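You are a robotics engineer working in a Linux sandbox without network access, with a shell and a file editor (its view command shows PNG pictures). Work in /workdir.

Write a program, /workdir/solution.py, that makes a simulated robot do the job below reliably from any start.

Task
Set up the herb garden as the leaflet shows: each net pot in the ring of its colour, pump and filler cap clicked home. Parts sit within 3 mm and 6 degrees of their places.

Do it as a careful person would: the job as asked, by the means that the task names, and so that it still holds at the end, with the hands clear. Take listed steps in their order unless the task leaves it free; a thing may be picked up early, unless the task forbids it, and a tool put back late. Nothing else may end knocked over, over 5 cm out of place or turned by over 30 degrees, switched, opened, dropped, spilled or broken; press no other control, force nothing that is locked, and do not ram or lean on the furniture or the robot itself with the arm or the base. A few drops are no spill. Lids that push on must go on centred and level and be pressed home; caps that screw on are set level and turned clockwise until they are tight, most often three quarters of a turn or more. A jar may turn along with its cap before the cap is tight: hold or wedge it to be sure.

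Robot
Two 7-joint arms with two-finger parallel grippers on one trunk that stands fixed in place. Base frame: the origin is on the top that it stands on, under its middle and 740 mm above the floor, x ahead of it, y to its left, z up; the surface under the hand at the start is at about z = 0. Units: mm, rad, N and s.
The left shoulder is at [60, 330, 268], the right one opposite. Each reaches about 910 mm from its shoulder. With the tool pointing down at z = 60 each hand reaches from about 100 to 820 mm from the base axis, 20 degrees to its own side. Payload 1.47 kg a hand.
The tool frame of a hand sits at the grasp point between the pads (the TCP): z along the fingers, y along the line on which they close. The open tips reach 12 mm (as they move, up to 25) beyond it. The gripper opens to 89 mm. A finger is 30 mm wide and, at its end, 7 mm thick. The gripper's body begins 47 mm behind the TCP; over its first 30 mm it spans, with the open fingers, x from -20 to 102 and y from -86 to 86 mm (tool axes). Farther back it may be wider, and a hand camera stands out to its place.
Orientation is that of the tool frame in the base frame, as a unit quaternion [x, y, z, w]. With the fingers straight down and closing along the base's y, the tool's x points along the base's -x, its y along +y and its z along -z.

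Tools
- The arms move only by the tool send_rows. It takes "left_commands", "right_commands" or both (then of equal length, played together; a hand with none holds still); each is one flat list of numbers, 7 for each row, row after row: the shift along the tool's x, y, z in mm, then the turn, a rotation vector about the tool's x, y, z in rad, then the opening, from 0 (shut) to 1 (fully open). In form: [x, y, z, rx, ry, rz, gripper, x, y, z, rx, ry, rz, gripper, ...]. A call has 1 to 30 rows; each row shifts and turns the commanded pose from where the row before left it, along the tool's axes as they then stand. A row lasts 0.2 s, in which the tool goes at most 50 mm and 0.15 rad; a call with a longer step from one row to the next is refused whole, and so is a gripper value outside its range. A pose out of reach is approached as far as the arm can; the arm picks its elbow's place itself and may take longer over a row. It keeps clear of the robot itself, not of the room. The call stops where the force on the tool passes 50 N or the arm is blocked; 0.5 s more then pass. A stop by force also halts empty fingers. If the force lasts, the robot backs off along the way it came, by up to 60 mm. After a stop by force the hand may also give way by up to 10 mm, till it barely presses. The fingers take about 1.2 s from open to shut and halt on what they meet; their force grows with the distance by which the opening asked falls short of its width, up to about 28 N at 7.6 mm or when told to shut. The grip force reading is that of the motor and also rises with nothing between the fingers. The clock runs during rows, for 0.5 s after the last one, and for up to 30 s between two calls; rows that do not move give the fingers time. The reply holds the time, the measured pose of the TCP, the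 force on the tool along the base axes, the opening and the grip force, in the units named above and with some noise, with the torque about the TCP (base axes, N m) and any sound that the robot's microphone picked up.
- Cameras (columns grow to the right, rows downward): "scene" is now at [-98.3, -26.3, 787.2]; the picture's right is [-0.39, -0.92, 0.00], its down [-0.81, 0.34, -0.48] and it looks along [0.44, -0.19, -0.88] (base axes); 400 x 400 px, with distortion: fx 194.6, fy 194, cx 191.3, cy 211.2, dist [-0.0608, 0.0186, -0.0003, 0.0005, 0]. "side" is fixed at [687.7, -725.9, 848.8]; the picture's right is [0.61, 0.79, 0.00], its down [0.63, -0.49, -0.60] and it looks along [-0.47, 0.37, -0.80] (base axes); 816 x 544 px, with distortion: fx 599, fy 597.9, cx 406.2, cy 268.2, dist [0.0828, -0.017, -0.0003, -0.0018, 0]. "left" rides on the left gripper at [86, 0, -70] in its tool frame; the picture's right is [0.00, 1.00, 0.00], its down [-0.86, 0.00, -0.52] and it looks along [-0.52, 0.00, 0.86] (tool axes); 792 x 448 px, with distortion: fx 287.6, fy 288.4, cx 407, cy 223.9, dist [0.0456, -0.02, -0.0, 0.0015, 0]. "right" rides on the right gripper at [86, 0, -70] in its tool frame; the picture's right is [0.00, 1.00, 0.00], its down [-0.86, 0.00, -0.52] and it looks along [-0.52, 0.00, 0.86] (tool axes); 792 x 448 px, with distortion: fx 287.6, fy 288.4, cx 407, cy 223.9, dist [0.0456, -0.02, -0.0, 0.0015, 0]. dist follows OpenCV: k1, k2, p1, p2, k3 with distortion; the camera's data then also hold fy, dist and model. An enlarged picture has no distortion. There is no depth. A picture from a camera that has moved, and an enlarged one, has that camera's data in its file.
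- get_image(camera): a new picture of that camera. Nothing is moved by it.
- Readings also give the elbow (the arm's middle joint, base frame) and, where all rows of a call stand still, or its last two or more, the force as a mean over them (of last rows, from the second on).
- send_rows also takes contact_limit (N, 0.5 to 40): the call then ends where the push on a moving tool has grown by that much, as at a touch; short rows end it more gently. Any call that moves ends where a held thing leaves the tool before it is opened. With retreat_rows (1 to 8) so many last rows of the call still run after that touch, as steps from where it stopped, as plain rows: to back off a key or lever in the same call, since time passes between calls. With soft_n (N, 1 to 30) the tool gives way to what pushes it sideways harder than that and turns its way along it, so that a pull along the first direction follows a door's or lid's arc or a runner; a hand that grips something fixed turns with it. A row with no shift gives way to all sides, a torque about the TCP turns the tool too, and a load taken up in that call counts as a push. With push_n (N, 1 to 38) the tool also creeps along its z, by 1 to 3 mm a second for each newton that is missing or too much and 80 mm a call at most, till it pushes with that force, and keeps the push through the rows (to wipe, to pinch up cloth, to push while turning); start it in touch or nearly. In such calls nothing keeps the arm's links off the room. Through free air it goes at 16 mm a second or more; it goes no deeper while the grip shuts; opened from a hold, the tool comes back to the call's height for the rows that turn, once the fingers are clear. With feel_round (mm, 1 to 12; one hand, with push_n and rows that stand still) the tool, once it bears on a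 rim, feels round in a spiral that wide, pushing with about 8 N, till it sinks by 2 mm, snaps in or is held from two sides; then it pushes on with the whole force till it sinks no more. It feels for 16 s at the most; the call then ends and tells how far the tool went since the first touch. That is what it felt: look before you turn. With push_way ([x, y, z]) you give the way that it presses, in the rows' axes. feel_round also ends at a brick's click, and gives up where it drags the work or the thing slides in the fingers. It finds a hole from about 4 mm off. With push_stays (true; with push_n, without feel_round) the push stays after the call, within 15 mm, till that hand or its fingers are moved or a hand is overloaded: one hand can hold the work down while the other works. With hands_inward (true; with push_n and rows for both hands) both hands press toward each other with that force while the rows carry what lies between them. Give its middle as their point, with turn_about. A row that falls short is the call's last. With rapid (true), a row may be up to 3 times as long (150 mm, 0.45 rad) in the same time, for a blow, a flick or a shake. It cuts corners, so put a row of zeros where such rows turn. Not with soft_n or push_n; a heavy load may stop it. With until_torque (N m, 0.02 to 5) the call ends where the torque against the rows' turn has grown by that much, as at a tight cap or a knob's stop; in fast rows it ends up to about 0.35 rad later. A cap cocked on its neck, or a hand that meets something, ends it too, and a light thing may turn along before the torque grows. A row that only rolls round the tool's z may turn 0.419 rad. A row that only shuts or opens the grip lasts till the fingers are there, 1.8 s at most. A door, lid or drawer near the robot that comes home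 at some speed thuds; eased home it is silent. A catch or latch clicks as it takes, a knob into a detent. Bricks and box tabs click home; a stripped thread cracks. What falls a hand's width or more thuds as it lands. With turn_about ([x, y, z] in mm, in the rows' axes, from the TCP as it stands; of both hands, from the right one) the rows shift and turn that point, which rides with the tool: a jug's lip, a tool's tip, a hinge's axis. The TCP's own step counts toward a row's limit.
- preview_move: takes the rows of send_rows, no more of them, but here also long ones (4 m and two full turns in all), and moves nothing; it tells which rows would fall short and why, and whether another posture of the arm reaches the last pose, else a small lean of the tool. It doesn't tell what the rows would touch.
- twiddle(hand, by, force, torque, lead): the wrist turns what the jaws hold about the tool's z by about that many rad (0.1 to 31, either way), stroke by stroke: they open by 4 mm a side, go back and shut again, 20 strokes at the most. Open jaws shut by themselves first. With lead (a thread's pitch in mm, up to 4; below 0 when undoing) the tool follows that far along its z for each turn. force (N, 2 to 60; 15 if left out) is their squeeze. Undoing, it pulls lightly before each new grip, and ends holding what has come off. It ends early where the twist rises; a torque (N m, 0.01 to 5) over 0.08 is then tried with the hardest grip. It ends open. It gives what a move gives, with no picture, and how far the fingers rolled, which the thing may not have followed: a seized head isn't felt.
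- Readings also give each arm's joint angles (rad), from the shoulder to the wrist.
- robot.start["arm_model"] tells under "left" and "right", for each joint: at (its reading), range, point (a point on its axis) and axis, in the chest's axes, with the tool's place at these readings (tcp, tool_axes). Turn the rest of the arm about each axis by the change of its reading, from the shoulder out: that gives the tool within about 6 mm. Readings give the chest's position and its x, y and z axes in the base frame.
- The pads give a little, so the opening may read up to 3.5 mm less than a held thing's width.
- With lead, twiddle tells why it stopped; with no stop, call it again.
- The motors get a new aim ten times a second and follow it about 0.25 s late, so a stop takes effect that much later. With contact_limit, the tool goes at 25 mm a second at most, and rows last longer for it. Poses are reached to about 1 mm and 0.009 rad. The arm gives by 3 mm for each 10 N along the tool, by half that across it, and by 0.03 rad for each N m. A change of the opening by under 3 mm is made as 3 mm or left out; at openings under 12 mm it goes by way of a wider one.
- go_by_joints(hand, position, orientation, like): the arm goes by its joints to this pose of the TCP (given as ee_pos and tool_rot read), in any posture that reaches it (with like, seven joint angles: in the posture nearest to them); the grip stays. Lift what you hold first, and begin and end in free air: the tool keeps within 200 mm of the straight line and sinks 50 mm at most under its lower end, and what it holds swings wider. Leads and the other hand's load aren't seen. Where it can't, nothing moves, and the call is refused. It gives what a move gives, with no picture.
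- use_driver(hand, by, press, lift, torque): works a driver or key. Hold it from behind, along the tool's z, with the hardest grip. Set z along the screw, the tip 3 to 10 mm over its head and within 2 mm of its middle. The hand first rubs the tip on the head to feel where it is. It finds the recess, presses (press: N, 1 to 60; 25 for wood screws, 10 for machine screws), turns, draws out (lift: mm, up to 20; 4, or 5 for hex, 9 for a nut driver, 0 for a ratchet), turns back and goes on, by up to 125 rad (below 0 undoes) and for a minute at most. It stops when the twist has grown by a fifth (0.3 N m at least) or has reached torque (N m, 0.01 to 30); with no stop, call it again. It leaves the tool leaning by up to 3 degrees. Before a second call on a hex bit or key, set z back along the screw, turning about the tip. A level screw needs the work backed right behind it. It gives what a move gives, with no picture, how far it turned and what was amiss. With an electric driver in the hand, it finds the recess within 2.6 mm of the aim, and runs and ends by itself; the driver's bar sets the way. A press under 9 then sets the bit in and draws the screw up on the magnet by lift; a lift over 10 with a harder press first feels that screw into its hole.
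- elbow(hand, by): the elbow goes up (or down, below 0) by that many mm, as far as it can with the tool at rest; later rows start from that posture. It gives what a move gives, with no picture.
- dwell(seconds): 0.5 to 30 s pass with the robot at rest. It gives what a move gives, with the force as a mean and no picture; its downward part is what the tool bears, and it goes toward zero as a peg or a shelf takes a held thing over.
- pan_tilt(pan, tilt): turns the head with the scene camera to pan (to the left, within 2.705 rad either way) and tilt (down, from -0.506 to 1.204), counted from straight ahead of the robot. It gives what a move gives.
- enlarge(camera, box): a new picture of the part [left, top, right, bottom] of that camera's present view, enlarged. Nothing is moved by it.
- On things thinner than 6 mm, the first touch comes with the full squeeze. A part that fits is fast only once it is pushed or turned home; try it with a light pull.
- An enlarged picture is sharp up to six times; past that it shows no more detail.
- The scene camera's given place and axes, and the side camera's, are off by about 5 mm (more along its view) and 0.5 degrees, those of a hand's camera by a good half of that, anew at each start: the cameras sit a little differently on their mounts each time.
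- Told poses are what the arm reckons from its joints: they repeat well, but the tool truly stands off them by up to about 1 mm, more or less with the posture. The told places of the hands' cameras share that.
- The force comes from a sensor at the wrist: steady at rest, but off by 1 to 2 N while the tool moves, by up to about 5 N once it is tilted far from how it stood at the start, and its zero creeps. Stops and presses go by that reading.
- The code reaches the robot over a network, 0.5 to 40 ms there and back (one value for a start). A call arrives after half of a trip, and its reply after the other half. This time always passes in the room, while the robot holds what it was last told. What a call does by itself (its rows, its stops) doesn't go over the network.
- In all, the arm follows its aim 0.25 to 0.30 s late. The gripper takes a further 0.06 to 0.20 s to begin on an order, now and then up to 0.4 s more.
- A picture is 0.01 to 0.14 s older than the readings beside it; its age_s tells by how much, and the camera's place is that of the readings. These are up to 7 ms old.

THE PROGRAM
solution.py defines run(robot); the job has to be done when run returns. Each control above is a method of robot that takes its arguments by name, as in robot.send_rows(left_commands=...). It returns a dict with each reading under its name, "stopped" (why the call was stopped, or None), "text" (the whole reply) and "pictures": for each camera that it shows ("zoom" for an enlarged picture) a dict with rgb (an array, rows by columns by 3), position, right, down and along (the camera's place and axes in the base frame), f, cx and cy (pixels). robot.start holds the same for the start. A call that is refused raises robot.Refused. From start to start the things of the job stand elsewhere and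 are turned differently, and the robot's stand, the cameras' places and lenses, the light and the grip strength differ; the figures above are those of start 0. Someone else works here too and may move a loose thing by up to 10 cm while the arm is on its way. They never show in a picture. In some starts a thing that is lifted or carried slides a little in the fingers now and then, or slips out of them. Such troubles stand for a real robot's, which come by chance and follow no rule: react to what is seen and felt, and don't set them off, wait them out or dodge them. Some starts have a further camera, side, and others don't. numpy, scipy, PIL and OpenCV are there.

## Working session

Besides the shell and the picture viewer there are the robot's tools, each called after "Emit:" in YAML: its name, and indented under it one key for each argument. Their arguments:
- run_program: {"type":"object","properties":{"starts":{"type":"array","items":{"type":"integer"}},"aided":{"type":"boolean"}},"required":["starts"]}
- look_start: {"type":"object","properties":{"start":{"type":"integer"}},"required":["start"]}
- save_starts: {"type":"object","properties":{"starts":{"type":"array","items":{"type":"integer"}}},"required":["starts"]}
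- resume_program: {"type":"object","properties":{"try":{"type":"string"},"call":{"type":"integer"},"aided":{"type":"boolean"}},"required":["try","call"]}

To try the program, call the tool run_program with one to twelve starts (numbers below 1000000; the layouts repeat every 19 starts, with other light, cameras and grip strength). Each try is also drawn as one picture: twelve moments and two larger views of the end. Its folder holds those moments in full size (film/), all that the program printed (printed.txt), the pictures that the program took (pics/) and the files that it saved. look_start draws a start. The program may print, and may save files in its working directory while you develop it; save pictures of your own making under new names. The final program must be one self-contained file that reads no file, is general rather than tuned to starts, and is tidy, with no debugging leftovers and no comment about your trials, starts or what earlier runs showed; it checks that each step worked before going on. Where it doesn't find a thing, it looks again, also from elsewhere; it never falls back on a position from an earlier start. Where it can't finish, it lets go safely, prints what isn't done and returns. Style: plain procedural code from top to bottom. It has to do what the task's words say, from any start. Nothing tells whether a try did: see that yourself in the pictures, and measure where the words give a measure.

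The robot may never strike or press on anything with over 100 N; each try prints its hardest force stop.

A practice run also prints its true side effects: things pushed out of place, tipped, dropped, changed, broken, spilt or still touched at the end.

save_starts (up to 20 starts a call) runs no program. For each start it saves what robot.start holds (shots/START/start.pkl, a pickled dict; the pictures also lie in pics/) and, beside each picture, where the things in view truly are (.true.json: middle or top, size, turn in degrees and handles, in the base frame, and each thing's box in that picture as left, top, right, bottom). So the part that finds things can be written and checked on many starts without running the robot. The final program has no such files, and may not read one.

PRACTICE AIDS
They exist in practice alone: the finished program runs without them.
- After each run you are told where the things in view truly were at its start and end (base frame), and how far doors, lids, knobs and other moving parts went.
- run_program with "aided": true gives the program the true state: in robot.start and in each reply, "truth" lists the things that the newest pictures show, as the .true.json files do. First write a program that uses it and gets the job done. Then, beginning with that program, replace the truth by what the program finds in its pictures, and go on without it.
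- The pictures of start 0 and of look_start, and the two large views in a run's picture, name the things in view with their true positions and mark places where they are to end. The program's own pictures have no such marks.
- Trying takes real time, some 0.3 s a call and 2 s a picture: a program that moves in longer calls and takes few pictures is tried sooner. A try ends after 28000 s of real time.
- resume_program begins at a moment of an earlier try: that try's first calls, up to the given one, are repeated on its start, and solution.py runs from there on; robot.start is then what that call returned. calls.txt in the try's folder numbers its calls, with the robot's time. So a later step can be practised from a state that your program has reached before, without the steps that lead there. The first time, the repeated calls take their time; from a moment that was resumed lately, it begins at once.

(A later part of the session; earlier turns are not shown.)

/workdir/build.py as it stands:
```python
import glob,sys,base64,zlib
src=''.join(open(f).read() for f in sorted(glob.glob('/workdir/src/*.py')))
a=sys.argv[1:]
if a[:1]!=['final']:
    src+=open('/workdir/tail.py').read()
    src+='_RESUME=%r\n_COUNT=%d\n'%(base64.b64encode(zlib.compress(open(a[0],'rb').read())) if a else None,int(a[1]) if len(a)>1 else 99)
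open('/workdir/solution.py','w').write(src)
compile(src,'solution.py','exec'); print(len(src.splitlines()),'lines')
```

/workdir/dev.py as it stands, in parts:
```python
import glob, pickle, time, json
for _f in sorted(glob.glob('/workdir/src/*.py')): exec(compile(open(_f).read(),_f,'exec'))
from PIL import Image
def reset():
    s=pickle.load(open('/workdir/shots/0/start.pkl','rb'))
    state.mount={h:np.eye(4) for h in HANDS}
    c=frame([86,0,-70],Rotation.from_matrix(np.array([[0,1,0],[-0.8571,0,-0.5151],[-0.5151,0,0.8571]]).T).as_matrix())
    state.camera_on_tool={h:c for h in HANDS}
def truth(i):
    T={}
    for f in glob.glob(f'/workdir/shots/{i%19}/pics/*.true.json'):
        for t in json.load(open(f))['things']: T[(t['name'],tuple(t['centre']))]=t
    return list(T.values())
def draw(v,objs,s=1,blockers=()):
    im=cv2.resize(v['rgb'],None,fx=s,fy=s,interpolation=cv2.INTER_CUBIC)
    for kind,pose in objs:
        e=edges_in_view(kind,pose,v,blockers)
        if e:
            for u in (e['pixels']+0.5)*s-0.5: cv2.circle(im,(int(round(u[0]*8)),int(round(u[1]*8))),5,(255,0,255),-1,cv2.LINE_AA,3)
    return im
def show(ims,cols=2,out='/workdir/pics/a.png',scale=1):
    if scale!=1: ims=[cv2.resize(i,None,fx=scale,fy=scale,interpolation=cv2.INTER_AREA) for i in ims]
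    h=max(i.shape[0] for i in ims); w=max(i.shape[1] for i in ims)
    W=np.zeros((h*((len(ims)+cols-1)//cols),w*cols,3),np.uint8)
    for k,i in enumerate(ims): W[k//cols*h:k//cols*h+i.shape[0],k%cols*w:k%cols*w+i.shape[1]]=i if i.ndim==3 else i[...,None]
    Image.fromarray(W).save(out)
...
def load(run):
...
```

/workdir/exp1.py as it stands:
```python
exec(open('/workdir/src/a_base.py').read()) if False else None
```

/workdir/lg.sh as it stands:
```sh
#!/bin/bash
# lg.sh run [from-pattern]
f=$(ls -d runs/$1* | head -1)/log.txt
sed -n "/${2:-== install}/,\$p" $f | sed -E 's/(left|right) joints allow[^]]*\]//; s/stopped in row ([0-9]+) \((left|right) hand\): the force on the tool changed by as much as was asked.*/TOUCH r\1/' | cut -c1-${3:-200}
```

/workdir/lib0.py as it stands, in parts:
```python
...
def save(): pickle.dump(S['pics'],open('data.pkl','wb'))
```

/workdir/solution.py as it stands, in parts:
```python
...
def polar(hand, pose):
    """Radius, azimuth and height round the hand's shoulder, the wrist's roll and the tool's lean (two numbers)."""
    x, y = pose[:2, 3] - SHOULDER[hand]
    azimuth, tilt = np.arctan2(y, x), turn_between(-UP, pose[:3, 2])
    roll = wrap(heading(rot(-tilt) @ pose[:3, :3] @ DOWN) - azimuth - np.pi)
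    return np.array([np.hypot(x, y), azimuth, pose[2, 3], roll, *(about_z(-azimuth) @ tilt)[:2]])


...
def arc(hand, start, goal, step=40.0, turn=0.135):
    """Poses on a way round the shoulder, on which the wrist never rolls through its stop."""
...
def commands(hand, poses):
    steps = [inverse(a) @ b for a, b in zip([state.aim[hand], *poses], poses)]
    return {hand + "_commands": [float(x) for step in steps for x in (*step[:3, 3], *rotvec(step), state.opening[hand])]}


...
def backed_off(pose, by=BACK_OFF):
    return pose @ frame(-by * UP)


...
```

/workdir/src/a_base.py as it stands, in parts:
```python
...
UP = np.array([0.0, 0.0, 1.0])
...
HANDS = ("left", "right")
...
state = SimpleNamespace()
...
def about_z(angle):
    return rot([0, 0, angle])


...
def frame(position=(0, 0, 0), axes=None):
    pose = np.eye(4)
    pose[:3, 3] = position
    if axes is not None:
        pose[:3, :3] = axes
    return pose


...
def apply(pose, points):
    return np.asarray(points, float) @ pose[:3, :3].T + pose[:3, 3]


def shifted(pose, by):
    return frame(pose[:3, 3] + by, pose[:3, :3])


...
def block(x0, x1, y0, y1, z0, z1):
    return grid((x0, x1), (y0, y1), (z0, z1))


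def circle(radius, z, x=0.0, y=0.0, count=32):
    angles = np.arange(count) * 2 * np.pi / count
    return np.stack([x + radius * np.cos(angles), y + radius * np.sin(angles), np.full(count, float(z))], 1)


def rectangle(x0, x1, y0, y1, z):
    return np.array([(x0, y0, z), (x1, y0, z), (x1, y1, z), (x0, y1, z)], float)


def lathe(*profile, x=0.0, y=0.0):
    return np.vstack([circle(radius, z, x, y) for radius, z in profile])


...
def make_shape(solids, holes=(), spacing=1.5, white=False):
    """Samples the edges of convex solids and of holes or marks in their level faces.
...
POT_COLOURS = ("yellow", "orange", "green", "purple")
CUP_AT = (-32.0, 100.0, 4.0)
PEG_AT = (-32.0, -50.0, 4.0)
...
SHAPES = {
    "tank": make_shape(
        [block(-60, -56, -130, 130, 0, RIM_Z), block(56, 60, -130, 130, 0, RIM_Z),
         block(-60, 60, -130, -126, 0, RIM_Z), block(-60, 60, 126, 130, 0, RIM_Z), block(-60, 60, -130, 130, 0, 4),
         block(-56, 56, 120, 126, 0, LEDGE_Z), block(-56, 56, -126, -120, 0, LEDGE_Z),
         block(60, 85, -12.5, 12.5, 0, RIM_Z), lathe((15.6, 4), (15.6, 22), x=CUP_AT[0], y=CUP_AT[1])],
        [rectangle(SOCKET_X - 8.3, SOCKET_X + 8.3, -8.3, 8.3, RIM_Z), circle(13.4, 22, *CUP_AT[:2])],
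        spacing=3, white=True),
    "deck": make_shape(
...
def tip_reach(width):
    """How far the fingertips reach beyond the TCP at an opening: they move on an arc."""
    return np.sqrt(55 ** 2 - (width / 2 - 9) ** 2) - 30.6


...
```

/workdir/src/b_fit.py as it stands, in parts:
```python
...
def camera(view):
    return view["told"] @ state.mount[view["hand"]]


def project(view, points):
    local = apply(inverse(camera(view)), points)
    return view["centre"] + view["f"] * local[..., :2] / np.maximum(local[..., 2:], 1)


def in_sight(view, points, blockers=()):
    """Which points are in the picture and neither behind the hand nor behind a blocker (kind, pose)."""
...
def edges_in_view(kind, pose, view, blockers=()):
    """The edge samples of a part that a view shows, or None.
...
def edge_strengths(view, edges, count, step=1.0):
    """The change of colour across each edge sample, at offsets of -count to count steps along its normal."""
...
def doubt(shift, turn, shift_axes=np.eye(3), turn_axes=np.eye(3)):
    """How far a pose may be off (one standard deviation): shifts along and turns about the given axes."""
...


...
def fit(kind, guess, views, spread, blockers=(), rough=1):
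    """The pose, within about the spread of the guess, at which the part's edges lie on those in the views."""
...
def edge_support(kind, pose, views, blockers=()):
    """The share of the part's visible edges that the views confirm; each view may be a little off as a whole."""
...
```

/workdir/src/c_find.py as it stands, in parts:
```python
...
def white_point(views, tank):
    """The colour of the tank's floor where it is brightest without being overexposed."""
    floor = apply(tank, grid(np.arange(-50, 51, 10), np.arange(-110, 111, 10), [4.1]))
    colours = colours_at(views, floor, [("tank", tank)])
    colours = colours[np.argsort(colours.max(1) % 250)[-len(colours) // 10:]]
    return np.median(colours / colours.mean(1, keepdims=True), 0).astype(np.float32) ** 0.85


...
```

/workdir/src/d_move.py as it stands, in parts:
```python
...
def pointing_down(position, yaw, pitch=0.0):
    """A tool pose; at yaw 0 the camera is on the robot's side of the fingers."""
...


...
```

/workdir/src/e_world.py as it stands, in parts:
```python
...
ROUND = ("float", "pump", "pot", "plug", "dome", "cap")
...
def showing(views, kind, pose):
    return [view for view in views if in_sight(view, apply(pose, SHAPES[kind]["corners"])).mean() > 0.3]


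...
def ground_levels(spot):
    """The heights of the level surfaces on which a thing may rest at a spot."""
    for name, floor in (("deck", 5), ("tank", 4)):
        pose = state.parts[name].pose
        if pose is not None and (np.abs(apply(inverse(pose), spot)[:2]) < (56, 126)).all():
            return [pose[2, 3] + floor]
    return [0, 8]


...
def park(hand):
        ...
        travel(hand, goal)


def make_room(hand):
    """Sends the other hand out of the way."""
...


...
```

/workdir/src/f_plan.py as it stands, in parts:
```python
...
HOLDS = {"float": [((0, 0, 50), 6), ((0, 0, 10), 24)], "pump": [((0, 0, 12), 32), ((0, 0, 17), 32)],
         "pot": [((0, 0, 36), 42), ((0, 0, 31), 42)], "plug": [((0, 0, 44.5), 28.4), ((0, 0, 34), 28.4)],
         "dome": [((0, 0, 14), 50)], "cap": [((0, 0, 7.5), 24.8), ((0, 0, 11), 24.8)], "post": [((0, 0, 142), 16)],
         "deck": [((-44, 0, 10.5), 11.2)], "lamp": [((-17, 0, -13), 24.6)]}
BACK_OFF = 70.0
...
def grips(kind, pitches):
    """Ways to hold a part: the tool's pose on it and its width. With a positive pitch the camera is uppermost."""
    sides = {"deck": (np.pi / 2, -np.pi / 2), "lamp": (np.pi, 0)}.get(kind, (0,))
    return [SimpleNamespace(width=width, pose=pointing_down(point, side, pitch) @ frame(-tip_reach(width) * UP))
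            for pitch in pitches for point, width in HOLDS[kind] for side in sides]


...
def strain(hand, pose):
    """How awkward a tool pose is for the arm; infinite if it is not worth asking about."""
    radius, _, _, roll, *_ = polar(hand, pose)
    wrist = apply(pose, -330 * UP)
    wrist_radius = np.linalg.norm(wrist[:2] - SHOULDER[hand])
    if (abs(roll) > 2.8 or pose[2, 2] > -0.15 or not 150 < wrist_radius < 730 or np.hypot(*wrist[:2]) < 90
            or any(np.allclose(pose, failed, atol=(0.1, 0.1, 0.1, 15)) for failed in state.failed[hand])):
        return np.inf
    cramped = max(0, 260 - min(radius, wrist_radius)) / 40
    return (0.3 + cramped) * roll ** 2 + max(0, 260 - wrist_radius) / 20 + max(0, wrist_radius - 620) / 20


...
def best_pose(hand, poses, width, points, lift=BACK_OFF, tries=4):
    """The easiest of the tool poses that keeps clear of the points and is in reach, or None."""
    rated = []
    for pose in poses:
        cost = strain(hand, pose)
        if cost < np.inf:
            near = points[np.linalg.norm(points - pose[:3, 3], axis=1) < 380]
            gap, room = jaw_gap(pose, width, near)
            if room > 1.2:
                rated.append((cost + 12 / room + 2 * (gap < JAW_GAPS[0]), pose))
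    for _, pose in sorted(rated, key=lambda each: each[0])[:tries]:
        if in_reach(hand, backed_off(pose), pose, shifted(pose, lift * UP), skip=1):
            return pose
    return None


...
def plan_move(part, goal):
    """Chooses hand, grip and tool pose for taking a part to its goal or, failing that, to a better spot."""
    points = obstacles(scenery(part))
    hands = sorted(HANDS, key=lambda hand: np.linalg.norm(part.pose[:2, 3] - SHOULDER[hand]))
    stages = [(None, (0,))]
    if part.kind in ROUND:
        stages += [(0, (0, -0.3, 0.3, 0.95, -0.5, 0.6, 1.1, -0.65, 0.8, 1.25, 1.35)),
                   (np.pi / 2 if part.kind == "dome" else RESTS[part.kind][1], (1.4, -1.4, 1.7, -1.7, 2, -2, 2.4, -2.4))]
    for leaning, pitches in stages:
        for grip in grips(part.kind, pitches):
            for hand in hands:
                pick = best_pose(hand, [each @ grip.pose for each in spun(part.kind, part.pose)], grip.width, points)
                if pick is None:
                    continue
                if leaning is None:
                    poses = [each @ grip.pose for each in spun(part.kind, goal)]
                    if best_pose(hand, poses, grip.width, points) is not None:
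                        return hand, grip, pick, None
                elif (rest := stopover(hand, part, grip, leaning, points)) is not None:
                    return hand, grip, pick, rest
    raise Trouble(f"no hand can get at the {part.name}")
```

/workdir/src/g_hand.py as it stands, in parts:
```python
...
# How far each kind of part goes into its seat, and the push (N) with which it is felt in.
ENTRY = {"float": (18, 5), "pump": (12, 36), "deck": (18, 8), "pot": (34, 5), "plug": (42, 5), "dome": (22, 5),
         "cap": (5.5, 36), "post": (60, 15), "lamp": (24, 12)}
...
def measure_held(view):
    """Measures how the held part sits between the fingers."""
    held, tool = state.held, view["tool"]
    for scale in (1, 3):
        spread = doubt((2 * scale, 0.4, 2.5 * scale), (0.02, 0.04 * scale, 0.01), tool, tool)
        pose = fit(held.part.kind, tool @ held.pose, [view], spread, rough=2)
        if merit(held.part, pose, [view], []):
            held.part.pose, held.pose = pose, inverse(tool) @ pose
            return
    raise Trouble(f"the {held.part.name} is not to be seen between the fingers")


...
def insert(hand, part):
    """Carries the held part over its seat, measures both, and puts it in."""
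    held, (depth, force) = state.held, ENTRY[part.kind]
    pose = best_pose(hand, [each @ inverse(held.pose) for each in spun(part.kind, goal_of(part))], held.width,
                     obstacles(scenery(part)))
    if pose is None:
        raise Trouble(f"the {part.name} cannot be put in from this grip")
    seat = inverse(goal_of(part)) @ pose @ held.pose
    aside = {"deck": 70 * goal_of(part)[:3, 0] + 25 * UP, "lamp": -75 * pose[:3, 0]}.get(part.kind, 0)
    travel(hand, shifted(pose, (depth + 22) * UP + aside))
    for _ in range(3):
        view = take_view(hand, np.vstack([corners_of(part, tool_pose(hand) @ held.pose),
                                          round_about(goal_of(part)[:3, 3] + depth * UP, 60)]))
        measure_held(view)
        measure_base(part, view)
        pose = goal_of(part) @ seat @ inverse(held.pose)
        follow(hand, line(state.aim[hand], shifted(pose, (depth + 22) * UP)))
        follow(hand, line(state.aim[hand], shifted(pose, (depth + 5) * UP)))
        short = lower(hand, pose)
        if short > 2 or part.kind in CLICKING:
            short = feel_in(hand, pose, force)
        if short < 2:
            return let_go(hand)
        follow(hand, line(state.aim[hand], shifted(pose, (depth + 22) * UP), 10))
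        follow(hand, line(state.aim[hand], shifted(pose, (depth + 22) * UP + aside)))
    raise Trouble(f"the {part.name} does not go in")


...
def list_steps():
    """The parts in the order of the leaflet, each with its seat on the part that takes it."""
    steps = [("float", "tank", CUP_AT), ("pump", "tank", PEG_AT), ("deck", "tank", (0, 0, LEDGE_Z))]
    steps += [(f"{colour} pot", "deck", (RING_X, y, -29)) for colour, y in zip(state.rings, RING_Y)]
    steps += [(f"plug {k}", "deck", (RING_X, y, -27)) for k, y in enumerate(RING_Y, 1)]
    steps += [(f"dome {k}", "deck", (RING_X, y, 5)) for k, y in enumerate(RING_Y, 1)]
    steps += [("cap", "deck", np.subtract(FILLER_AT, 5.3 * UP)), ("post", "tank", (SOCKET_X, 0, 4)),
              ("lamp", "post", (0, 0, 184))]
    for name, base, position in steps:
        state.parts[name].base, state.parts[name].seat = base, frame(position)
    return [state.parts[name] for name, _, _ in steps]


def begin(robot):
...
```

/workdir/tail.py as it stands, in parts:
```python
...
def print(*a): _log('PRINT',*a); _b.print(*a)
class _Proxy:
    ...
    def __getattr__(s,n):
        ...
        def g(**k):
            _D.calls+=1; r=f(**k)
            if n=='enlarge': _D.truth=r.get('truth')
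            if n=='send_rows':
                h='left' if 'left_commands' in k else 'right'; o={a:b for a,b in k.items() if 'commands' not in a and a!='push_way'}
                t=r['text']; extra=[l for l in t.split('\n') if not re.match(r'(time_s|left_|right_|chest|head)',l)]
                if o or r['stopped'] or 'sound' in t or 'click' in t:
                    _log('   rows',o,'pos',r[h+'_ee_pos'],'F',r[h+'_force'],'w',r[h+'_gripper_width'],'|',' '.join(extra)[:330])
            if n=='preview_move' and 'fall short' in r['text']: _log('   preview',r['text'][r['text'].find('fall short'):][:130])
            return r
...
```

```bash
cd /workdir && cat > ed.py <<'E'
def sub(f,a,b):
    f='/workdir/'+f; s=open(f).read(); assert s.count(a)==1,(f,a,s.count(a)); open(f,'w').write(s.replace(a,b))
E
python - <<'E'
from ed import sub
sub('src/a_base.py','CUP_AT = (-32.0, 100.0, 4.0)','CUP_AT = (-32.0, 100.0, 8.0)')
sub('src/e_world.py','''in_sight(view, apply(pose, SHAPES[kind]["corners"])).mean() > 0.3]''','''in_sight(view, apply(pose, SHAPES[kind]["points"][::3])).mean() > 0.12]''')
sub('src/f_plan.py','''    return [SimpleNamespace(width=width, pose=pointing_down(point, side, pitch) @ frame(-tip_reach(width) * UP))
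            for pitch in pitches for point, width in HOLDS[kind] for side in sides]''','''    rise = 13 * UP * (kind == "deck")
    return [SimpleNamespace(width=width, pose=pointing_down(point + rise * abs(pitch), side, pitch)
                            @ frame(-tip_reach(width) * UP))
            for pitch in pitches for point, width in HOLDS[kind] for side in sides]''')
sub('src/f_plan.py','((-44, 0, 10.5), 11.2)','((-44, 0, 9), 11.2)')
sub('src/f_plan.py','not 150 < wrist_radius < 730','not 195 < wrist_radius < 730')
sub('src/f_plan.py','''    for _, pose in sorted(rated, key=lambda each: each[0])[:tries]:
''','''    for _, pose in sorted(rated, key=lambda each: each[0])[:tries]:
        make_room(hand)
''')
sub('src/f_plan.py','''    stages = [(None, (0,))]
''','''    stages = [(None, (0,) if part.kind in ROUND else (0, 0.25, -0.25, 0.45, -0.45))]
''')
sub('src/g_hand.py','"float": (18, 5)','"float": (14, 5)')
sub('src/g_hand.py','if short > 2 or','if short > 3.5 or')
sub('src/g_hand.py','if short < 2:','if short < 3.5:')
E
python build.py
```

```text
1437 lines
```

Emit:
run_program:
  starts: [2]
  aided: true

```text
start 2: the program ran to its end; ended at 176 s after 157 calls; force stops 0; side effects: none; picture: runs/011_start2/film.png
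truly, at the start (base frame, mm): red level float middle [418.0, -135.0, 43.0], turned 0.0 degrees; planting deck middle [234.0, 410.0, 32.0], turned -84.0 degrees; green net pot middle [169.0, -262.0, 22.0], turned 121.0 degrees; seed plug middle [395.0, -76.0, 35.0], turned -90.0 degrees; clear dome middle [320.0, -76.0, 26.0], turned -90.0 degrees; purple net pot middle [230.0, -58.0, 30.0], turned 76.0 degrees; seed plug middle [422.0, -191.0, 35.0], turned -72.0 degrees; clear dome middle [320.0, -152.0, 26.0], turned -90.0 degrees; yellow net pot middle [240.0, -304.0, 30.0], turned -90.0 degrees; seed plug middle [420.0, -242.0, 35.0], turned -87.0 degrees; clear dome middle [320.0, -228.0, 26.0], turned -90.0 degrees; orange net pot middle [149.0, -105.0, 22.0], turned -132.0 degrees; seed plug middle [366.0, -308.0, 35.0], turned -92.0 degrees; clear dome middle [484.0, -339.0, 23.0], turned -127.0 degrees; lamp post middle [438.0, 330.0, 93.0], turned -84.0 degrees; grow lamp middle [426.0, 436.0, 19.0], turned -22.0 degrees
truly, at the end (base frame, mm): red level float middle [253.0, 214.0, 47.0], turned -14.0 degrees; planting deck middle [234.0, 410.0, 32.0], turned -84.0 degrees; green net pot middle [169.0, -262.0, 22.0], turned 121.0 degrees; seed plug middle [395.0, -76.0, 35.0], turned -90.0 degrees; clear dome middle [320.0, -76.0, 26.0], turned -90.0 degrees; purple net pot middle [230.0, -58.0, 30.0], turned 76.0 degrees; seed plug middle [422.0, -191.0, 35.0], turned -72.0 degrees; clear dome middle [320.0, -152.0, 26.0], turned -90.0 degrees; yellow net pot middle [240.0, -304.0, 30.0], turned -90.0 degrees; seed plug middle [420.0, -242.0, 35.0], turned -87.0 degrees; clear dome middle [320.0, -228.0, 26.0], turned -90.0 degrees; orange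 net pot middle [149.0, -105.0, 22.0], turned -132.0 degrees; seed plug middle [366.0, -308.0, 35.0], turned -92.0 degrees; clear dome middle [484.0, -339.0, 23.0], turned -127.0 degrees; lamp post middle [438.0, 330.0, 93.0], turned -84.0 degrees; grow lamp middle [426.0, 436.0, 19.0], turned -22.0 degrees
the pump is not to be seen between the fingers
no hand can get at the deck
no hand can get at the deck
no hand can get at the deck
Not done: deck
```

```bash
cd /workdir && ./lg.sh 011 | head -50; cat > ov.py <<'E'
import sys,glob
from PIL import Image
run=glob.glob('/workdir/runs/'+sys.argv[1]+'*')[0]
import os,pickle
def get(n):
    f=f'{run}/o{int(n):03d}.jpg'
    return Image.open(f) if os.path.exists(f) else Image.fromarray(pickle.load(open(f'{run}/v{int(n):03d}.pkl','rb'))['view']['rgb'])
ims=[get(n) for n in sys.argv[2:]]
cols=1 if len(ims)<3 else 2
w,h=(792,448) if len(ims)<5 else (594,336)
W=Image.new('RGB',(w*cols,h*((len(ims)+cols-1)//cols)))
for k,i in enumerate(ims): W.paste(i.resize((w,h),Image.LANCZOS),(k%cols*w,k//cols*h))
W.save('/workdir/pics/a.png')
E
```

```text
[93 98s] == install float
[97 121s]  plan float [417.9, -135.7, 8.0] yaw 0.0 lean 0.0 -> right w 6 pitch 0.00 polar [407.27, 0.5, 82.07, -0.26, 0.0, 0.0] rest None 0.5s
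[100 125s]    v29 float e0.90 m1.74 [416.5, -135.7, 6.8] yaw -0.0 lean 0.0 | err [-1.5, -0.8, -1.2] true z [8.0, 78.0] tilt 0
[102 126s]    rows {'contact_limit': 5} pos [415.9, -135.9, 80.9] F [-0.1, -0.4, 0.8] w 22.0 | 
[103 130s]    jaws -4.0 -> 6.0 27.6 F [-0.1, -0.4, 0.7]
[108 136s]    v30 float e0.74 m1.66 [276.1, 218.6, 45.7] yaw -9.4 lean 0.6 | err [-1.5, -0.6, 0.7] true z [45.0, 115.0] tilt 0
[108 136s]    in hand d [ 1.88 -0.61 -2.41] [  4. -12.  -0.]
[108 136s]    v30 tank e0.79 m1.79 [306.4, 119.5, -0.3] yaw 0.1 lean 0.0 
[111 138s]    rows {'contact_limit': 4} pos [272.6, 219.1, 80.2] F [-0.2, -0.3, 1.3] w 6.0 |  TOUCH r1
[111 140s]    lower off [0.66 0.27 0.9 ]
[112 141s]    jaws 14.0 -> 14.0 0.1 F [0.1, -0.4, 0.9]
[114 143s]    v31 tank e0.80 m1.80 [306.9, 119.3, -0.2] yaw 0.1 lean 0.0 
[114 143s]    v31 float e0.79 m1.78 [273.7, 218.6, 7.6] yaw -9.9 lean 0.2 | err [-0.4, -0.5, -0.4] true z [8.0, 78.0] tilt 0
[114 143s]   seated float True [-1.17 -0.76 -0.1 ] lean 0.2
[114 143s] == install pump
[116 143s]  plan pump [464.9, -76.8, 8.0] yaw 0.0 lean 0.0 -> right w 32 pitch 0.00 polar [477.53, 0.56, 43.95, 0.05, 0.0, 0.0] rest None 0.5s
[119 146s]    v32 pump e0.87 m1.82 [464.5, -76.7, 8.5] yaw -0.0 lean 0.1 
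[121 147s]    rows {'contact_limit': 5} pos [464.8, -76.7, 44.4] F [-0.1, -0.3, 0.5] w 48.0 | 
[122 151s]    jaws 22.0 -> 31.2 23.6 F [-0.3, -0.4, 0.5]
[127 156s]    v33 pump e0.67 m1.59 [274.5, 68.4, 37.2] yaw -29.3 lean 0.1 
[127 156s]    in hand d [ 0.87 -0.56 -0.5 ] [ 3. -2.  0.]
[127 156s]    v33 tank e0.84 m1.84 [305.2, 117.7, -1.1] yaw -0.2 lean 0.1 
[130 158s]    rows {'contact_limit': 4} pos [272.7, 67.6, 53.4] F [-0.2, -0.3, 0.5] w 31.2 |  TOUCH r1
[130 159s]    lower off [ 0.52  0.33 14.97]
[131 159s]    rows {'push_n': 36, 'feel_round': 4} pos [274.3, 69.3, 44.4] F [-0.8, -0.9, 1.4] w 31.2 |  the right tool went since the first touch: [1.4, 1.7, -9.0] heard: snap stopped in row 3 (right
[131 163s]    feel off [2.12 2.03 5.97]
[134 166s]    v34 pump e0.39 m0.00 [270.1, 66.2, 35.0] yaw -29.9 lean 3.6 
[134 166s]    v34 pump e0.41 m0.00 [269.7, 66.2, 33.6] yaw -30.0 lean 5.9 
[134 166s]   !! measure_held the pump is not to be seen between the fingers
[134 166s] PRINT the pump is not to be seen between the fingers
[135 167s]    jaws 48.0 -> 48.4 0.0 F [-0.2, -0.4, 0.0]
[136 169s] == install deck
[141 176s]    preview fall short: row 14 (row 14: the arm would meet the robot's body; short by 69.0 mm and 0.0 rad; another posture of the arm reaches 
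[144 176s]    preview fall short: row 12, 13, 14 (row 12: the arm would meet the robot's body; short by 6.0 mm and 0.0 rad; another posture of the arm r
[145 176s]   !! plan_move no hand can get at the deck
[145 176s] PRINT no hand can get at the deck
[147 176s]    preview fall short: row 14 (row 14: the arm would meet the robot's body; short by 69.0 mm and 0.0 rad; another posture of the arm reaches 
[150 176s]    preview fall short: row 12, 13, 14 (row 12: the arm would meet the robot's body; short by 6.0 mm and 0.0 rad; another posture of the arm r
[151 176s]   !! plan_move no hand can get at the deck
[151 176s] PRINT no hand can get at the deck
[153 176s]    preview fall short: row 14 (row 14: the arm would meet the robot's body; short by 69.0 mm and 0.0 rad; another posture of the arm reaches 
[156 176s]    preview fall short: row 12, 13, 14 (row 12: the arm would meet the robot's body; short by 6.0 mm and 0.0 rad; another posture of the arm r
[157 176s]   !! plan_move no hand can get at the deck
[157 176s] PRINT no hand can get at the deck
[157 176s] PRINT Not done: deck
```

```bash
cd /workdir && grep "feel_round" runs/011_start2/log.txt | cut -c150-600; python ov.py 011 31 32 33 34
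```

```text
of: [1.571, -3.84] the right tool went since the first touch: [1.4, 1.7, -9.0] heard: snap stopped in row 3 (right hand): it sank and bears again, or is held from two sides; the commanded pose is now the measured one
```

View /workdir/pics/a.png

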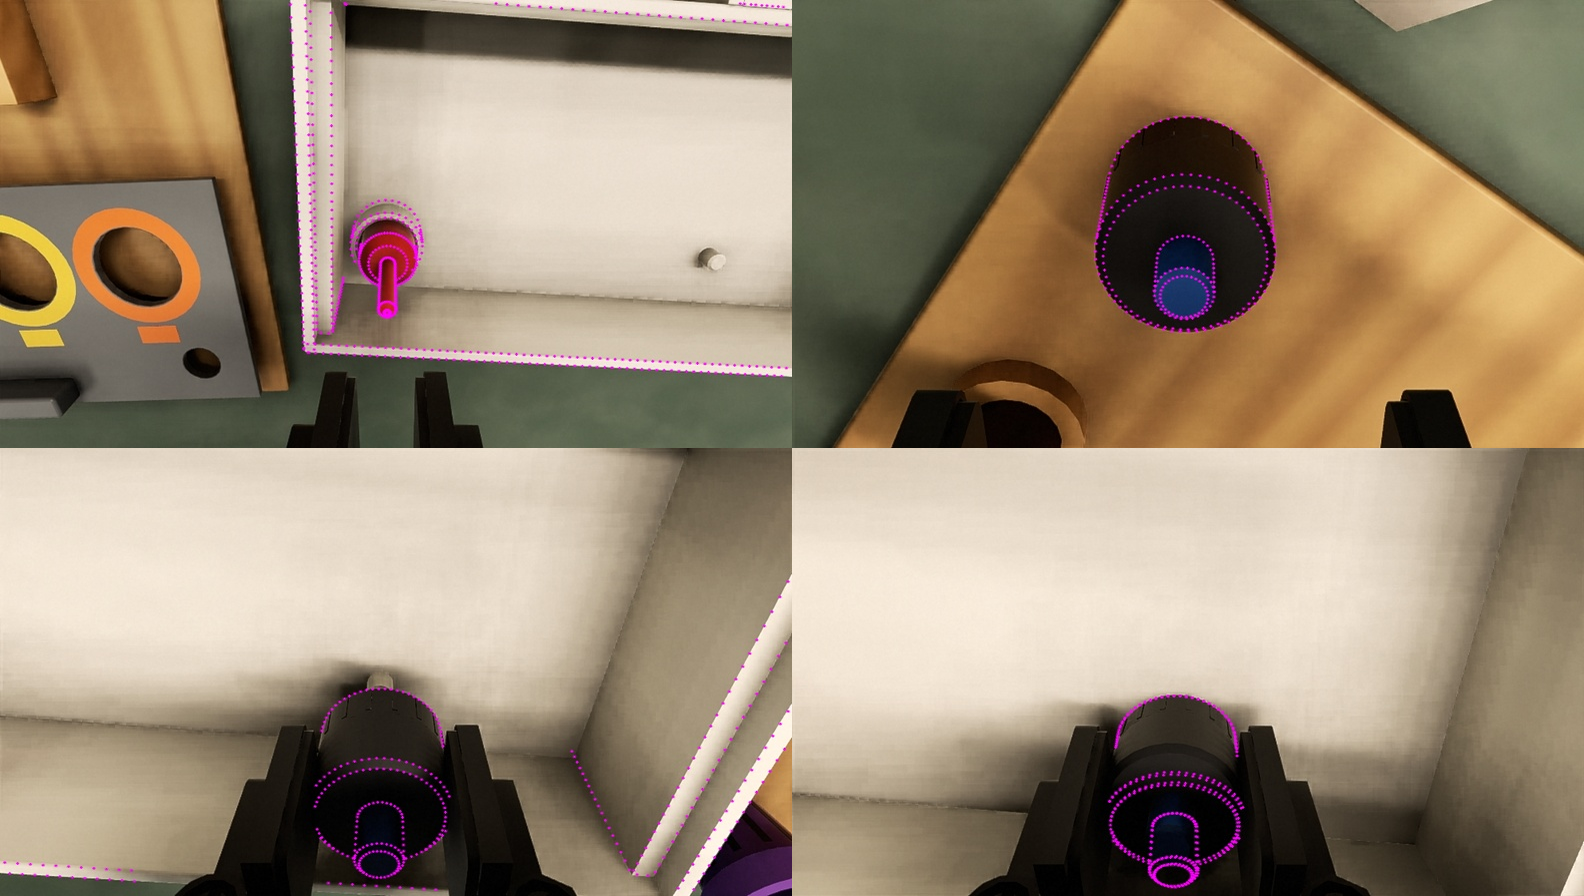

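```bash
cd /workdir && cat > dims.py <<'E'
exec(open('/workdir/dev.py').read())
def lv(run,n):
    run=glob.glob('/workdir/runs/'+run+'*')[0]
    D=pickle.load(open(f'{run}/v{n:03d}.pkl','rb')); v=D['view']
    v['smooth']=cv2.GaussianBlur(v['rgb'].astype(np.float32),(0,0),0.8)
    state.mount=D['mount']; state.white=D['white']
    F={f.split('_')[-1][:-4]:pickle.load(open(f,'rb'))[1] for f in glob.glob(f'{run}/f{n:03d}_*.pkl')}
    return v,F,D
def strength(kind,pose,v,blockers=()):
    e=edges_in_view(kind,pose,v,blockers)
    if not e: return 0,0
    s=edge_strengths(v,e,0)[:,0]
    return (s/(s+4)).sum(),len(s)
def crop(v,objs,centre,size=120,s=4,blockers=()):
    u=project(v,np.array([centre],float))[0]; im=draw(v,objs,s,blockers)
    x0=int(np.clip(u[0]-size,0,792-2*size))*s; y0=int(np.clip(u[1]-size*.75,0,447-1.5*size))*s
    return im[y0:y0+int(1.5*size*s),x0:x0+2*size*s]
E
python - <<'E'
exec(open('dims.py').read())
reset()
V=[]
for n in range(13,32):
    v,F,D=lv('011',n); V.append(v)
v,F,D=lv('011',31); tank=F['tank']
P_=[fit('tank',tank,[v],doubt((1.5,1.5,1),(.001,.001,.008)),rough=2) for v in V]
ok=[k for k,v in enumerate(V) if edge_support('tank',P_[k],[v])>.6 and camera(v)[2,3]<300]
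print(ok)
def score(shape):
    SHAPES['x']=shape; r=np.array([strength('x',P_[k],V[k],[('tank',P_[k])]) for k in ok]).sum(0); return r[0]/r[1]
far=block(500,501,0,1,0,1)
for z in (4.1,5,6,7,8,9,10):
    print(z,[round(score(make_shape([far],[rectangle(-56,56,-y,y,z)])),3) for y in (120,)])
from scipy.optimize import minimize
f=lambda p:-score(make_shape([lathe((p[2],8.1),(p[2],p[3]),x=p[0],y=p[1])],spacing=.7))
best=min(((f([-32+dx,-50+dy,4,h]),[-32+dx,-50+dy,4,h]) for dx in(-1,0,1) for dy in(-1,0,1) for h in (16,18,20)))
r=minimize(f,best[1],method='Nelder-Mead',options=dict(maxfev=120,initial_simplex=np.vstack([best[1],best[1]+np.eye(4)*.7]))); print(r.x,r.fun)
p=r.x; SHAPES['x']=make_shape([lathe((p[2],8.1),(p[2],p[3]),x=p[0],y=p[1])],[rectangle(-56,56,-120,120,8)],spacing=1.5)
show([crop(V[k],[('x',P_[k])],apply(P_[k],[-32,-50,12]),45,4) for k in ok[:8]],4)
E
```

```text
[1, 2, 5, 6, 9, 10, 13, 14, 17, 18]
4.1 [np.float64(0.586)]
5 [np.float64(0.596)]
6 [np.float64(0.63)]
7 [np.float64(0.695)]
8 [np.float64(0.786)]
9 [np.float64(0.8)]
10 [np.float64(0.707)]
[-31.52230805 -50.40082887   3.21328764  16.44644092] -0.7969062434808766
```

View /workdir/pics/a.png

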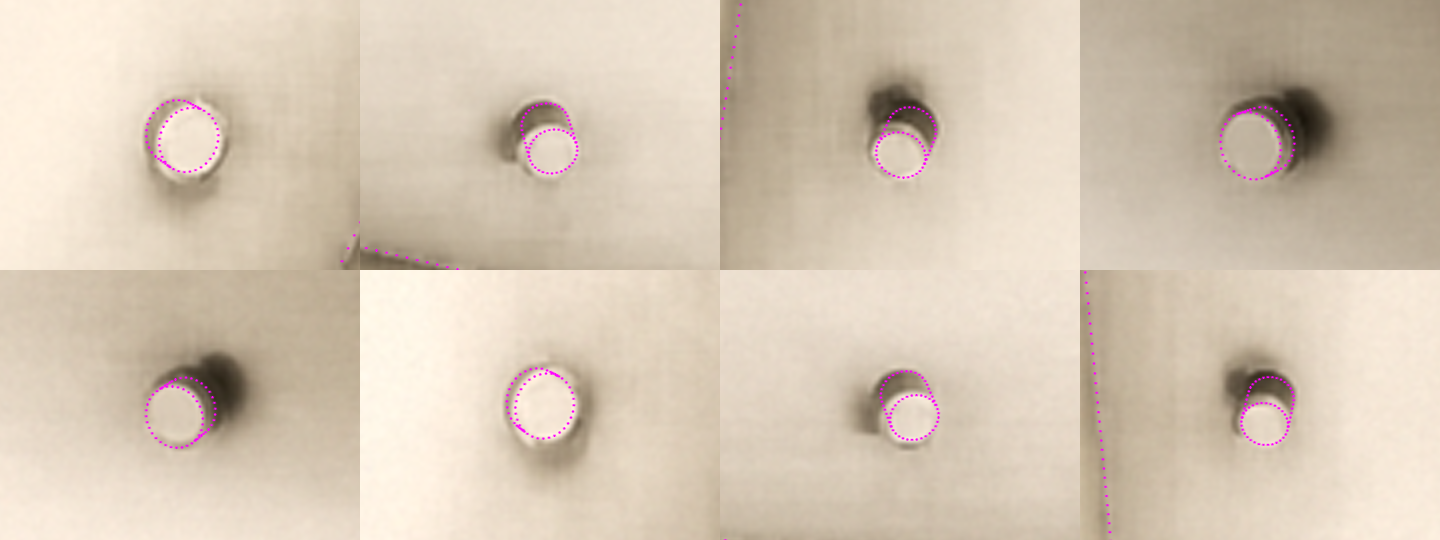

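```bash
cd /workdir && python - <<'E'
from ed import sub
sub('src/a_base.py','''CUP_AT = (-32.0, 100.0, 8.0)
PEG_AT = (-32.0, -50.0, 4.0)
FILLER_AT = (-33.0, -100.0, 5.0)
SOCKET_X = 72.5
RIM_Z = 64.5
LEDGE_Z = 56.0
''','''FLOOR_Z, LEDGE_Z, RIM_Z = 8.0, 56.0, 64.5
CUP_AT = (-32.0, 100.0, FLOOR_Z)
PEG_AT = (-32.0, -50.0, FLOOR_Z)
FILLER_AT = (-33.0, -100.0, 5.0)
SOCKET_X = 72.5
''')
sub('src/a_base.py','''block(-60, 60, 126, 130, 0, RIM_Z), block(-60, 60, -130, 130, 0, 4),
''','''block(-60, 60, 126, 130, 0, RIM_Z),
         block(-60, 60, -130, 130, 0, FLOOR_Z), block(60, 85, -12.5, 12.5, 0, RIM_Z),
''')
sub('src/a_base.py','''         block(60, 85, -12.5, 12.5, 0, RIM_Z), lathe((15.6, 4), (15.6, 22), x=CUP_AT[0], y=CUP_AT[1])],
        [rectangle(SOCKET_X - 8.3, SOCKET_X + 8.3, -8.3, 8.3, RIM_Z), circle(13.4, 22, *CUP_AT[:2])],
''','''         lathe((15.6, FLOOR_Z), (15.6, 22), x=CUP_AT[0], y=CUP_AT[1]),
         lathe((4, FLOOR_Z), (4, 17), (3.2, 18), x=PEG_AT[0], y=PEG_AT[1])],
        [rectangle(SOCKET_X - 8.3, SOCKET_X + 8.3, -8.3, 8.3, RIM_Z), circle(13.4, 22, *CUP_AT[:2]),
         rectangle(-56, 56, -120, 120, FLOOR_Z + 0.1)[::-1]],
''')
sub('src/c_find.py','np.arange(-110, 111, 10), [4.1])','np.arange(-110, 111, 10), [FLOOR_Z + 0.1])')
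sub('src/e_world.py','("tank", 4)):','("tank", FLOOR_Z)):')
sub('src/g_hand.py','(SOCKET_X, 0, 4))','(SOCKET_X, 0, FLOOR_Z))')
sub('src/g_hand.py','(2 * scale, 0.4, 2.5 * scale)','(2 * scale, 0.7, 2.5 * scale)')
exec(open('dev.py').read())
decks=[]
for i in range(19):
    t=[t for t in truth(i) if t['name'].endswith('deck')][0]; decks.append((t['centre'][0],t['centre'][1],np.radians(t['yaw']+90)))
src=''.join(open(f).read() for f in sorted(glob.glob('/workdir/src/*.py')))
src+='''
DECKS=%r
def run(robot):
    begin(robot)
    for h in HANDS: park(h)
    out=open('reach.txt','w')
    def ask(hand,*goals):
        poses=[state.aim[hand]]
        for k,goal in enumerate(goals):
            poses+=arc(hand,poses[-1],goal,150,0.6)
            if k==0: counted=len(poses)-1
        try: text=robot.preview_move(**commands(hand,poses[1:]))['text']
        except robot.Refused: return 'R'
        if 'fall short' not in text: return '.'
        rows=[int(r) for r in re.findall(r"\\d+", text.split("fall short")[1].split("(")[0])]
        if all(r<counted for r in rows): return ','
        why=text.split('fall short')[1]
        return 'B' if 'body' in why else 'O' if 'other arm' in why else 'J' if 'joint' in why else 'x'
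    pit=(-.9,-.7,-.45,-.25,0,.25,.45,.7,.9)
    for i,(x,y,a) in enumerate(DECKS):
        if i in (0,7,12,13): continue
        pose=frame((x,y,20),about_z(a)); s=f'{i:2d} '
        for hand in HANDS:
            for side in ((np.pi/2,-np.pi/2,np.pi,0) if hand=='left' else (np.pi/2,-np.pi/2)):
                for p in pit:
                    pick=pose@pointing_down((-44,0,9+13*abs(p)),side,p)@frame(-24*UP)
                    s+='r' if abs(polar(hand,pick)[3])>2.8 else ask(hand,backed_off(pick),pick,shifted(pick,70*UP))
                s+=' '
            s+='| '
        print(s,file=out,flush=True)
'''%([tuple(map(float,d)) for d in decks],)
open('solution.py','w').write(src)
E
```

```text
(no output)
```

Emit:
run_program:
  starts: [2]
  aided: true

```text
start 2: the program ran to its end; ended at 25 s after 658 calls; force stops 0; side effects: none; picture: runs/012_start2/film.png
truly, at the start (base frame, mm): red level float middle [418.0, -135.0, 43.0], turned 0.0 degrees; planting deck middle [234.0, 410.0, 32.0], turned -84.0 degrees; green net pot middle [169.0, -262.0, 22.0], turned 121.0 degrees; seed plug middle [395.0, -76.0, 35.0], turned -90.0 degrees; clear dome middle [320.0, -76.0, 26.0], turned -90.0 degrees; purple net pot middle [230.0, -58.0, 30.0], turned 76.0 degrees; seed plug middle [422.0, -191.0, 35.0], turned -72.0 degrees; clear dome middle [320.0, -152.0, 26.0], turned -90.0 degrees; yellow net pot middle [240.0, -304.0, 30.0], turned -90.0 degrees; seed plug middle [420.0, -242.0, 35.0], turned -87.0 degrees; clear dome middle [320.0, -228.0, 26.0], turned -90.0 degrees; orange net pot middle [149.0, -105.0, 22.0], turned -132.0 degrees; seed plug middle [366.0, -308.0, 35.0], turned -92.0 degrees; clear dome middle [484.0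, -339.0, 23.0], turned -127.0 degrees; lamp post middle [438.0, 330.0, 93.0], turned -84.0 degrees; grow lamp middle [426.0, 436.0, 19.0], turned -22.0 degrees
truly, at the end (base frame, mm): red level float middle [418.0, -135.0, 43.0], turned 0.0 degrees; planting deck middle [234.0, 410.0, 32.0], turned -84.0 degrees; green net pot middle [169.0, -262.0, 22.0], turned 121.0 degrees; seed plug middle [395.0, -76.0, 35.0], turned -90.0 degrees; clear dome middle [320.0, -76.0, 26.0], turned -90.0 degrees; purple net pot middle [230.0, -58.0, 30.0], turned 76.0 degrees; seed plug middle [422.0, -191.0, 35.0], turned -72.0 degrees; clear dome middle [320.0, -152.0, 26.0], turned -90.0 degrees; yellow net pot middle [240.0, -304.0, 30.0], turned -90.0 degrees; seed plug middle [420.0, -242.0, 35.0], turned -87.0 degrees; clear dome middle [320.0, -228.0, 26.0], turned -90.0 degrees; orange net pot middle [149.0, -105.0, 22.0], turned -132.0 degrees; seed plug middle [366.0, -308.0, 35.0], turned -92.0 degrees; clear dome middle [484.0, -339.0, 23.0], turned -127.0 degrees; lamp post middle [438.0, 330.0, 93.0], turned -84.0 degrees; grow lamp middle [426.0, 436.0, 19.0], turned -22.0 degrees
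```

```bash
cd /workdir && cat runs/012_start2/reach.txt
```

```text
 1 BBJJ..... .....JJBB .....JJB. .BJJ..... | rrrrrrrrr xxxxxxOBO | 
 2 BBBBJ.... ....JBBBB ....JJJJJ JBBJB.... | rrrrrrrrr xxxxxOOOB | 
 3 BBBJJ.... ....JJBBB ....JJJBB BBBBJ.... | rrrrrrrrr xxxxxOOOO | 
 4 ....JBBBB BBBBJ.... ....JBJJB rrrrrrrrr | rrrrrrrrr xxxB..... | 
 5 BBBJ..... .....JBBB .....JJBB BBBJJ.... | rrrrrrrrr xxxxxOOOO | 
 6 .....J..B B..J..... .....JBJB rrrrrrrrr | rrrrrrrrr xxx...... | 
 8 ......JBB BBJB..... ......JJB BJJ...... | rrrrrrrrr xx....... | 
 9 ......B.. ..B...... .....JJJB BJJJ..... | rrrrrrrrr xx....... | 
10 JJJJrrrrr .....JJJJ ......... ......... | rrrrrrrrr xxxxxxOOO | 
11 BBJJ..... .....JJBB .....JJBB BBJJ..... | rrrrrrrrr xxxxxxOBB | 
14 BBBJ..... .....JJBB .....JJBB BBBJ..... | rrrrrrrrr xxxxxOOOB | 
15 .....JJBB BBJJ..... .....JJBB BBJJ..... | rrrrrrrrr xxx...... | 
16 BBBBJ.... ....JBBBB ....JJJBB BBBBJ.... | rrrrrrrrr xxxxxOOOB | 
17 BBJJ..... .....JJBB .....JJBB BBJJ..... | rrrrrrrrr xxxxxxOBB | 
18 BBBJ..... .....JJBB .....JBBB BBBJ..... | rrrrrrrrr xxxxxOOOB | 
```

```bash
cd /workdir && python - <<'E'
s=open('solution.py').read()
i=s.index('    for i,(x,y,a) in enumerate(DECKS)')
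s=s[:i]+'''    for x in (256,285,310):
      for y in (60,120,170,210):
        pose=frame((x,y,56)); s=f'{x} {y:3d} '
        for side in (np.pi/2,-np.pi/2,np.pi,0):
            for p in pit:
                pick=pose@pointing_down((-44,0,9+13*abs(p)),side,p)@frame(-24*UP)
                s+='r' if abs(polar('left',pick)[3])>2.8 else ask('left',backed_off(pick),pick,shifted(pick,70*UP))
            s+=' '
        print(s,file=out,flush=True)
'''
open('solution.py','w').write(s)
E
```

```text
(no output)
```

Emit:
run_program:
  starts: [2]
  aided: true

```text
start 2: the program ran to its end; ended at 21 s after 438 calls; force stops 0; side effects: none; picture: runs/013_start2/film.png
truly, at the start (base frame, mm): red level float middle [418.0, -135.0, 43.0], turned 0.0 degrees; planting deck middle [234.0, 410.0, 32.0], turned -84.0 degrees; green net pot middle [169.0, -262.0, 22.0], turned 121.0 degrees; seed plug middle [395.0, -76.0, 35.0], turned -90.0 degrees; clear dome middle [320.0, -76.0, 26.0], turned -90.0 degrees; purple net pot middle [230.0, -58.0, 30.0], turned 76.0 degrees; seed plug middle [422.0, -191.0, 35.0], turned -72.0 degrees; clear dome middle [320.0, -152.0, 26.0], turned -90.0 degrees; yellow net pot middle [240.0, -304.0, 30.0], turned -90.0 degrees; seed plug middle [420.0, -242.0, 35.0], turned -87.0 degrees; clear dome middle [320.0, -228.0, 26.0], turned -90.0 degrees; orange net pot middle [149.0, -105.0, 22.0], turned -132.0 degrees; seed plug middle [366.0, -308.0, 35.0], turned -92.0 degrees; clear dome middle [484.0, -339.0, 23.0], turned -127.0 degrees; lamp post middle [438.0, 330.0, 93.0], turned -84.0 degrees; grow lamp middle [426.0, 436.0, 19.0], turned -22.0 degrees
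truly, at the end (base frame, mm): red level float middle [418.0, -135.0, 43.0], turned 0.0 degrees; planting deck middle [234.0, 410.0, 32.0], turned -84.0 degrees; green net pot middle [169.0, -262.0, 22.0], turned 121.0 degrees; seed plug middle [395.0, -76.0, 35.0], turned -90.0 degrees; clear dome middle [320.0, -76.0, 26.0], turned -90.0 degrees; purple net pot middle [230.0, -58.0, 30.0], turned 76.0 degrees; seed plug middle [422.0, -191.0, 35.0], turned -72.0 degrees; clear dome middle [320.0, -152.0, 26.0], turned -90.0 degrees; yellow net pot middle [240.0, -304.0, 30.0], turned -90.0 degrees; seed plug middle [420.0, -242.0, 35.0], turned -87.0 degrees; clear dome middle [320.0, -228.0, 26.0], turned -90.0 degrees; orange net pot middle [149.0, -105.0, 22.0], turned -132.0 degrees; seed plug middle [366.0, -308.0, 35.0], turned -92.0 degrees; clear dome middle [484.0, -339.0, 23.0], turned -127.0 degrees; lamp post middle [438.0, 330.0, 93.0], turned -84.0 degrees; grow lamp middle [426.0, 436.0, 19.0], turned -22.0 degrees
```

```bash
cd /workdir && cat runs/013_start2/reach.txt; python - <<'E'
import pickle,numpy as np
s=pickle.load(open('/workdir/shots/2/start.pkl','rb'))
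m=s['arm_model']['left']
print(m if not isinstance(m,dict) else {k:v for k,v in m.items()})
E
```

```text
256  60 .......JJ JJ....... ......... ......... 
256 120 .......JJ JJ....... ......... ......... 
256 170 ......JJJ JJJ...... .......JB BJ....... 
256 210 ......JBB BBJ...... .....JJBB BBJJ..... 
285  60 ......... B........ ......... ......... 
285 120 ......... B........ ......... ......... 
285 170 ......... ......... .......JB BJ....... 
285 210 ......... ......... ......JBB BBJ...... 
310  60 ......... ......... ......... ......... 
310 120 ......... ......... ......... ......... 
310 170 ......... ......... .......JJ JJ....... 
310 210 ......... ......... ......JJB BJJ...... 
{'at': [0.54, 0.09879, 0.12147, 1.62996, -0.01257, 1.41197, -2.47784], 'range': [[-3.05433, 3.05433], [-2.02458, 2.05949], [-3.05433, 3.05433], [-0.05236, 3.15905], [-3.05433, 3.05433], [-1.65806, 3.10669], [-3.05433, 3.05433]], 'point': [[60.0, 330.0, 0.0], [60.0, 330.0, 0.0], [84.8, 315.1, 291.6], [126.0, 283.0, 286.5], [402.8, 68.2, 309.4], [402.8, 68.2, 309.4], [462.9, 21.3, 212.5]], 'axis': [[0.0, 0.0, -1.0], [0.5141, 0.8577, 0.0], [-0.0846, 0.0507, -0.9951], [0.6137, 0.7894, -0.012], [-0.7786, 0.6077, 0.1566], [0.6154, 0.7883, 0.0005], [-0.0016, 0.0006, 1.0]], 'slides': [False, False, False, False, False, False, False], 'tcp': [463.1, 21.2, 62.7], 'tool_axes': [[-1.0, -0.0009, -0.0016], [-0.0009, 1.0, -0.0007], [0.0016, -0.0006, -1.0]]}
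```

```bash
cd /workdir && python - <<'E'
from ed import sub
sub('src/f_plan.py','((-44, 0, 9), 11.2)','((-44, 0, 11.5), 11.2)')
sub('src/f_plan.py','rise = 13 * UP','rise = 15 * UP')
sub('src/g_hand.py','"pump": (12, 36)','"pump": (10, 36)')
sub('src/g_hand.py','''        if short < 3.5:
''','''        if short < 3.5 or "snap" in state.reading["text"]:
''')
sub('tail.py',"or 'sound' in t or 'click' in t:","or 'heard' in t:")
E
python build.py runs/011_start2/s0093.pkl
```

```text
1439 lines
```

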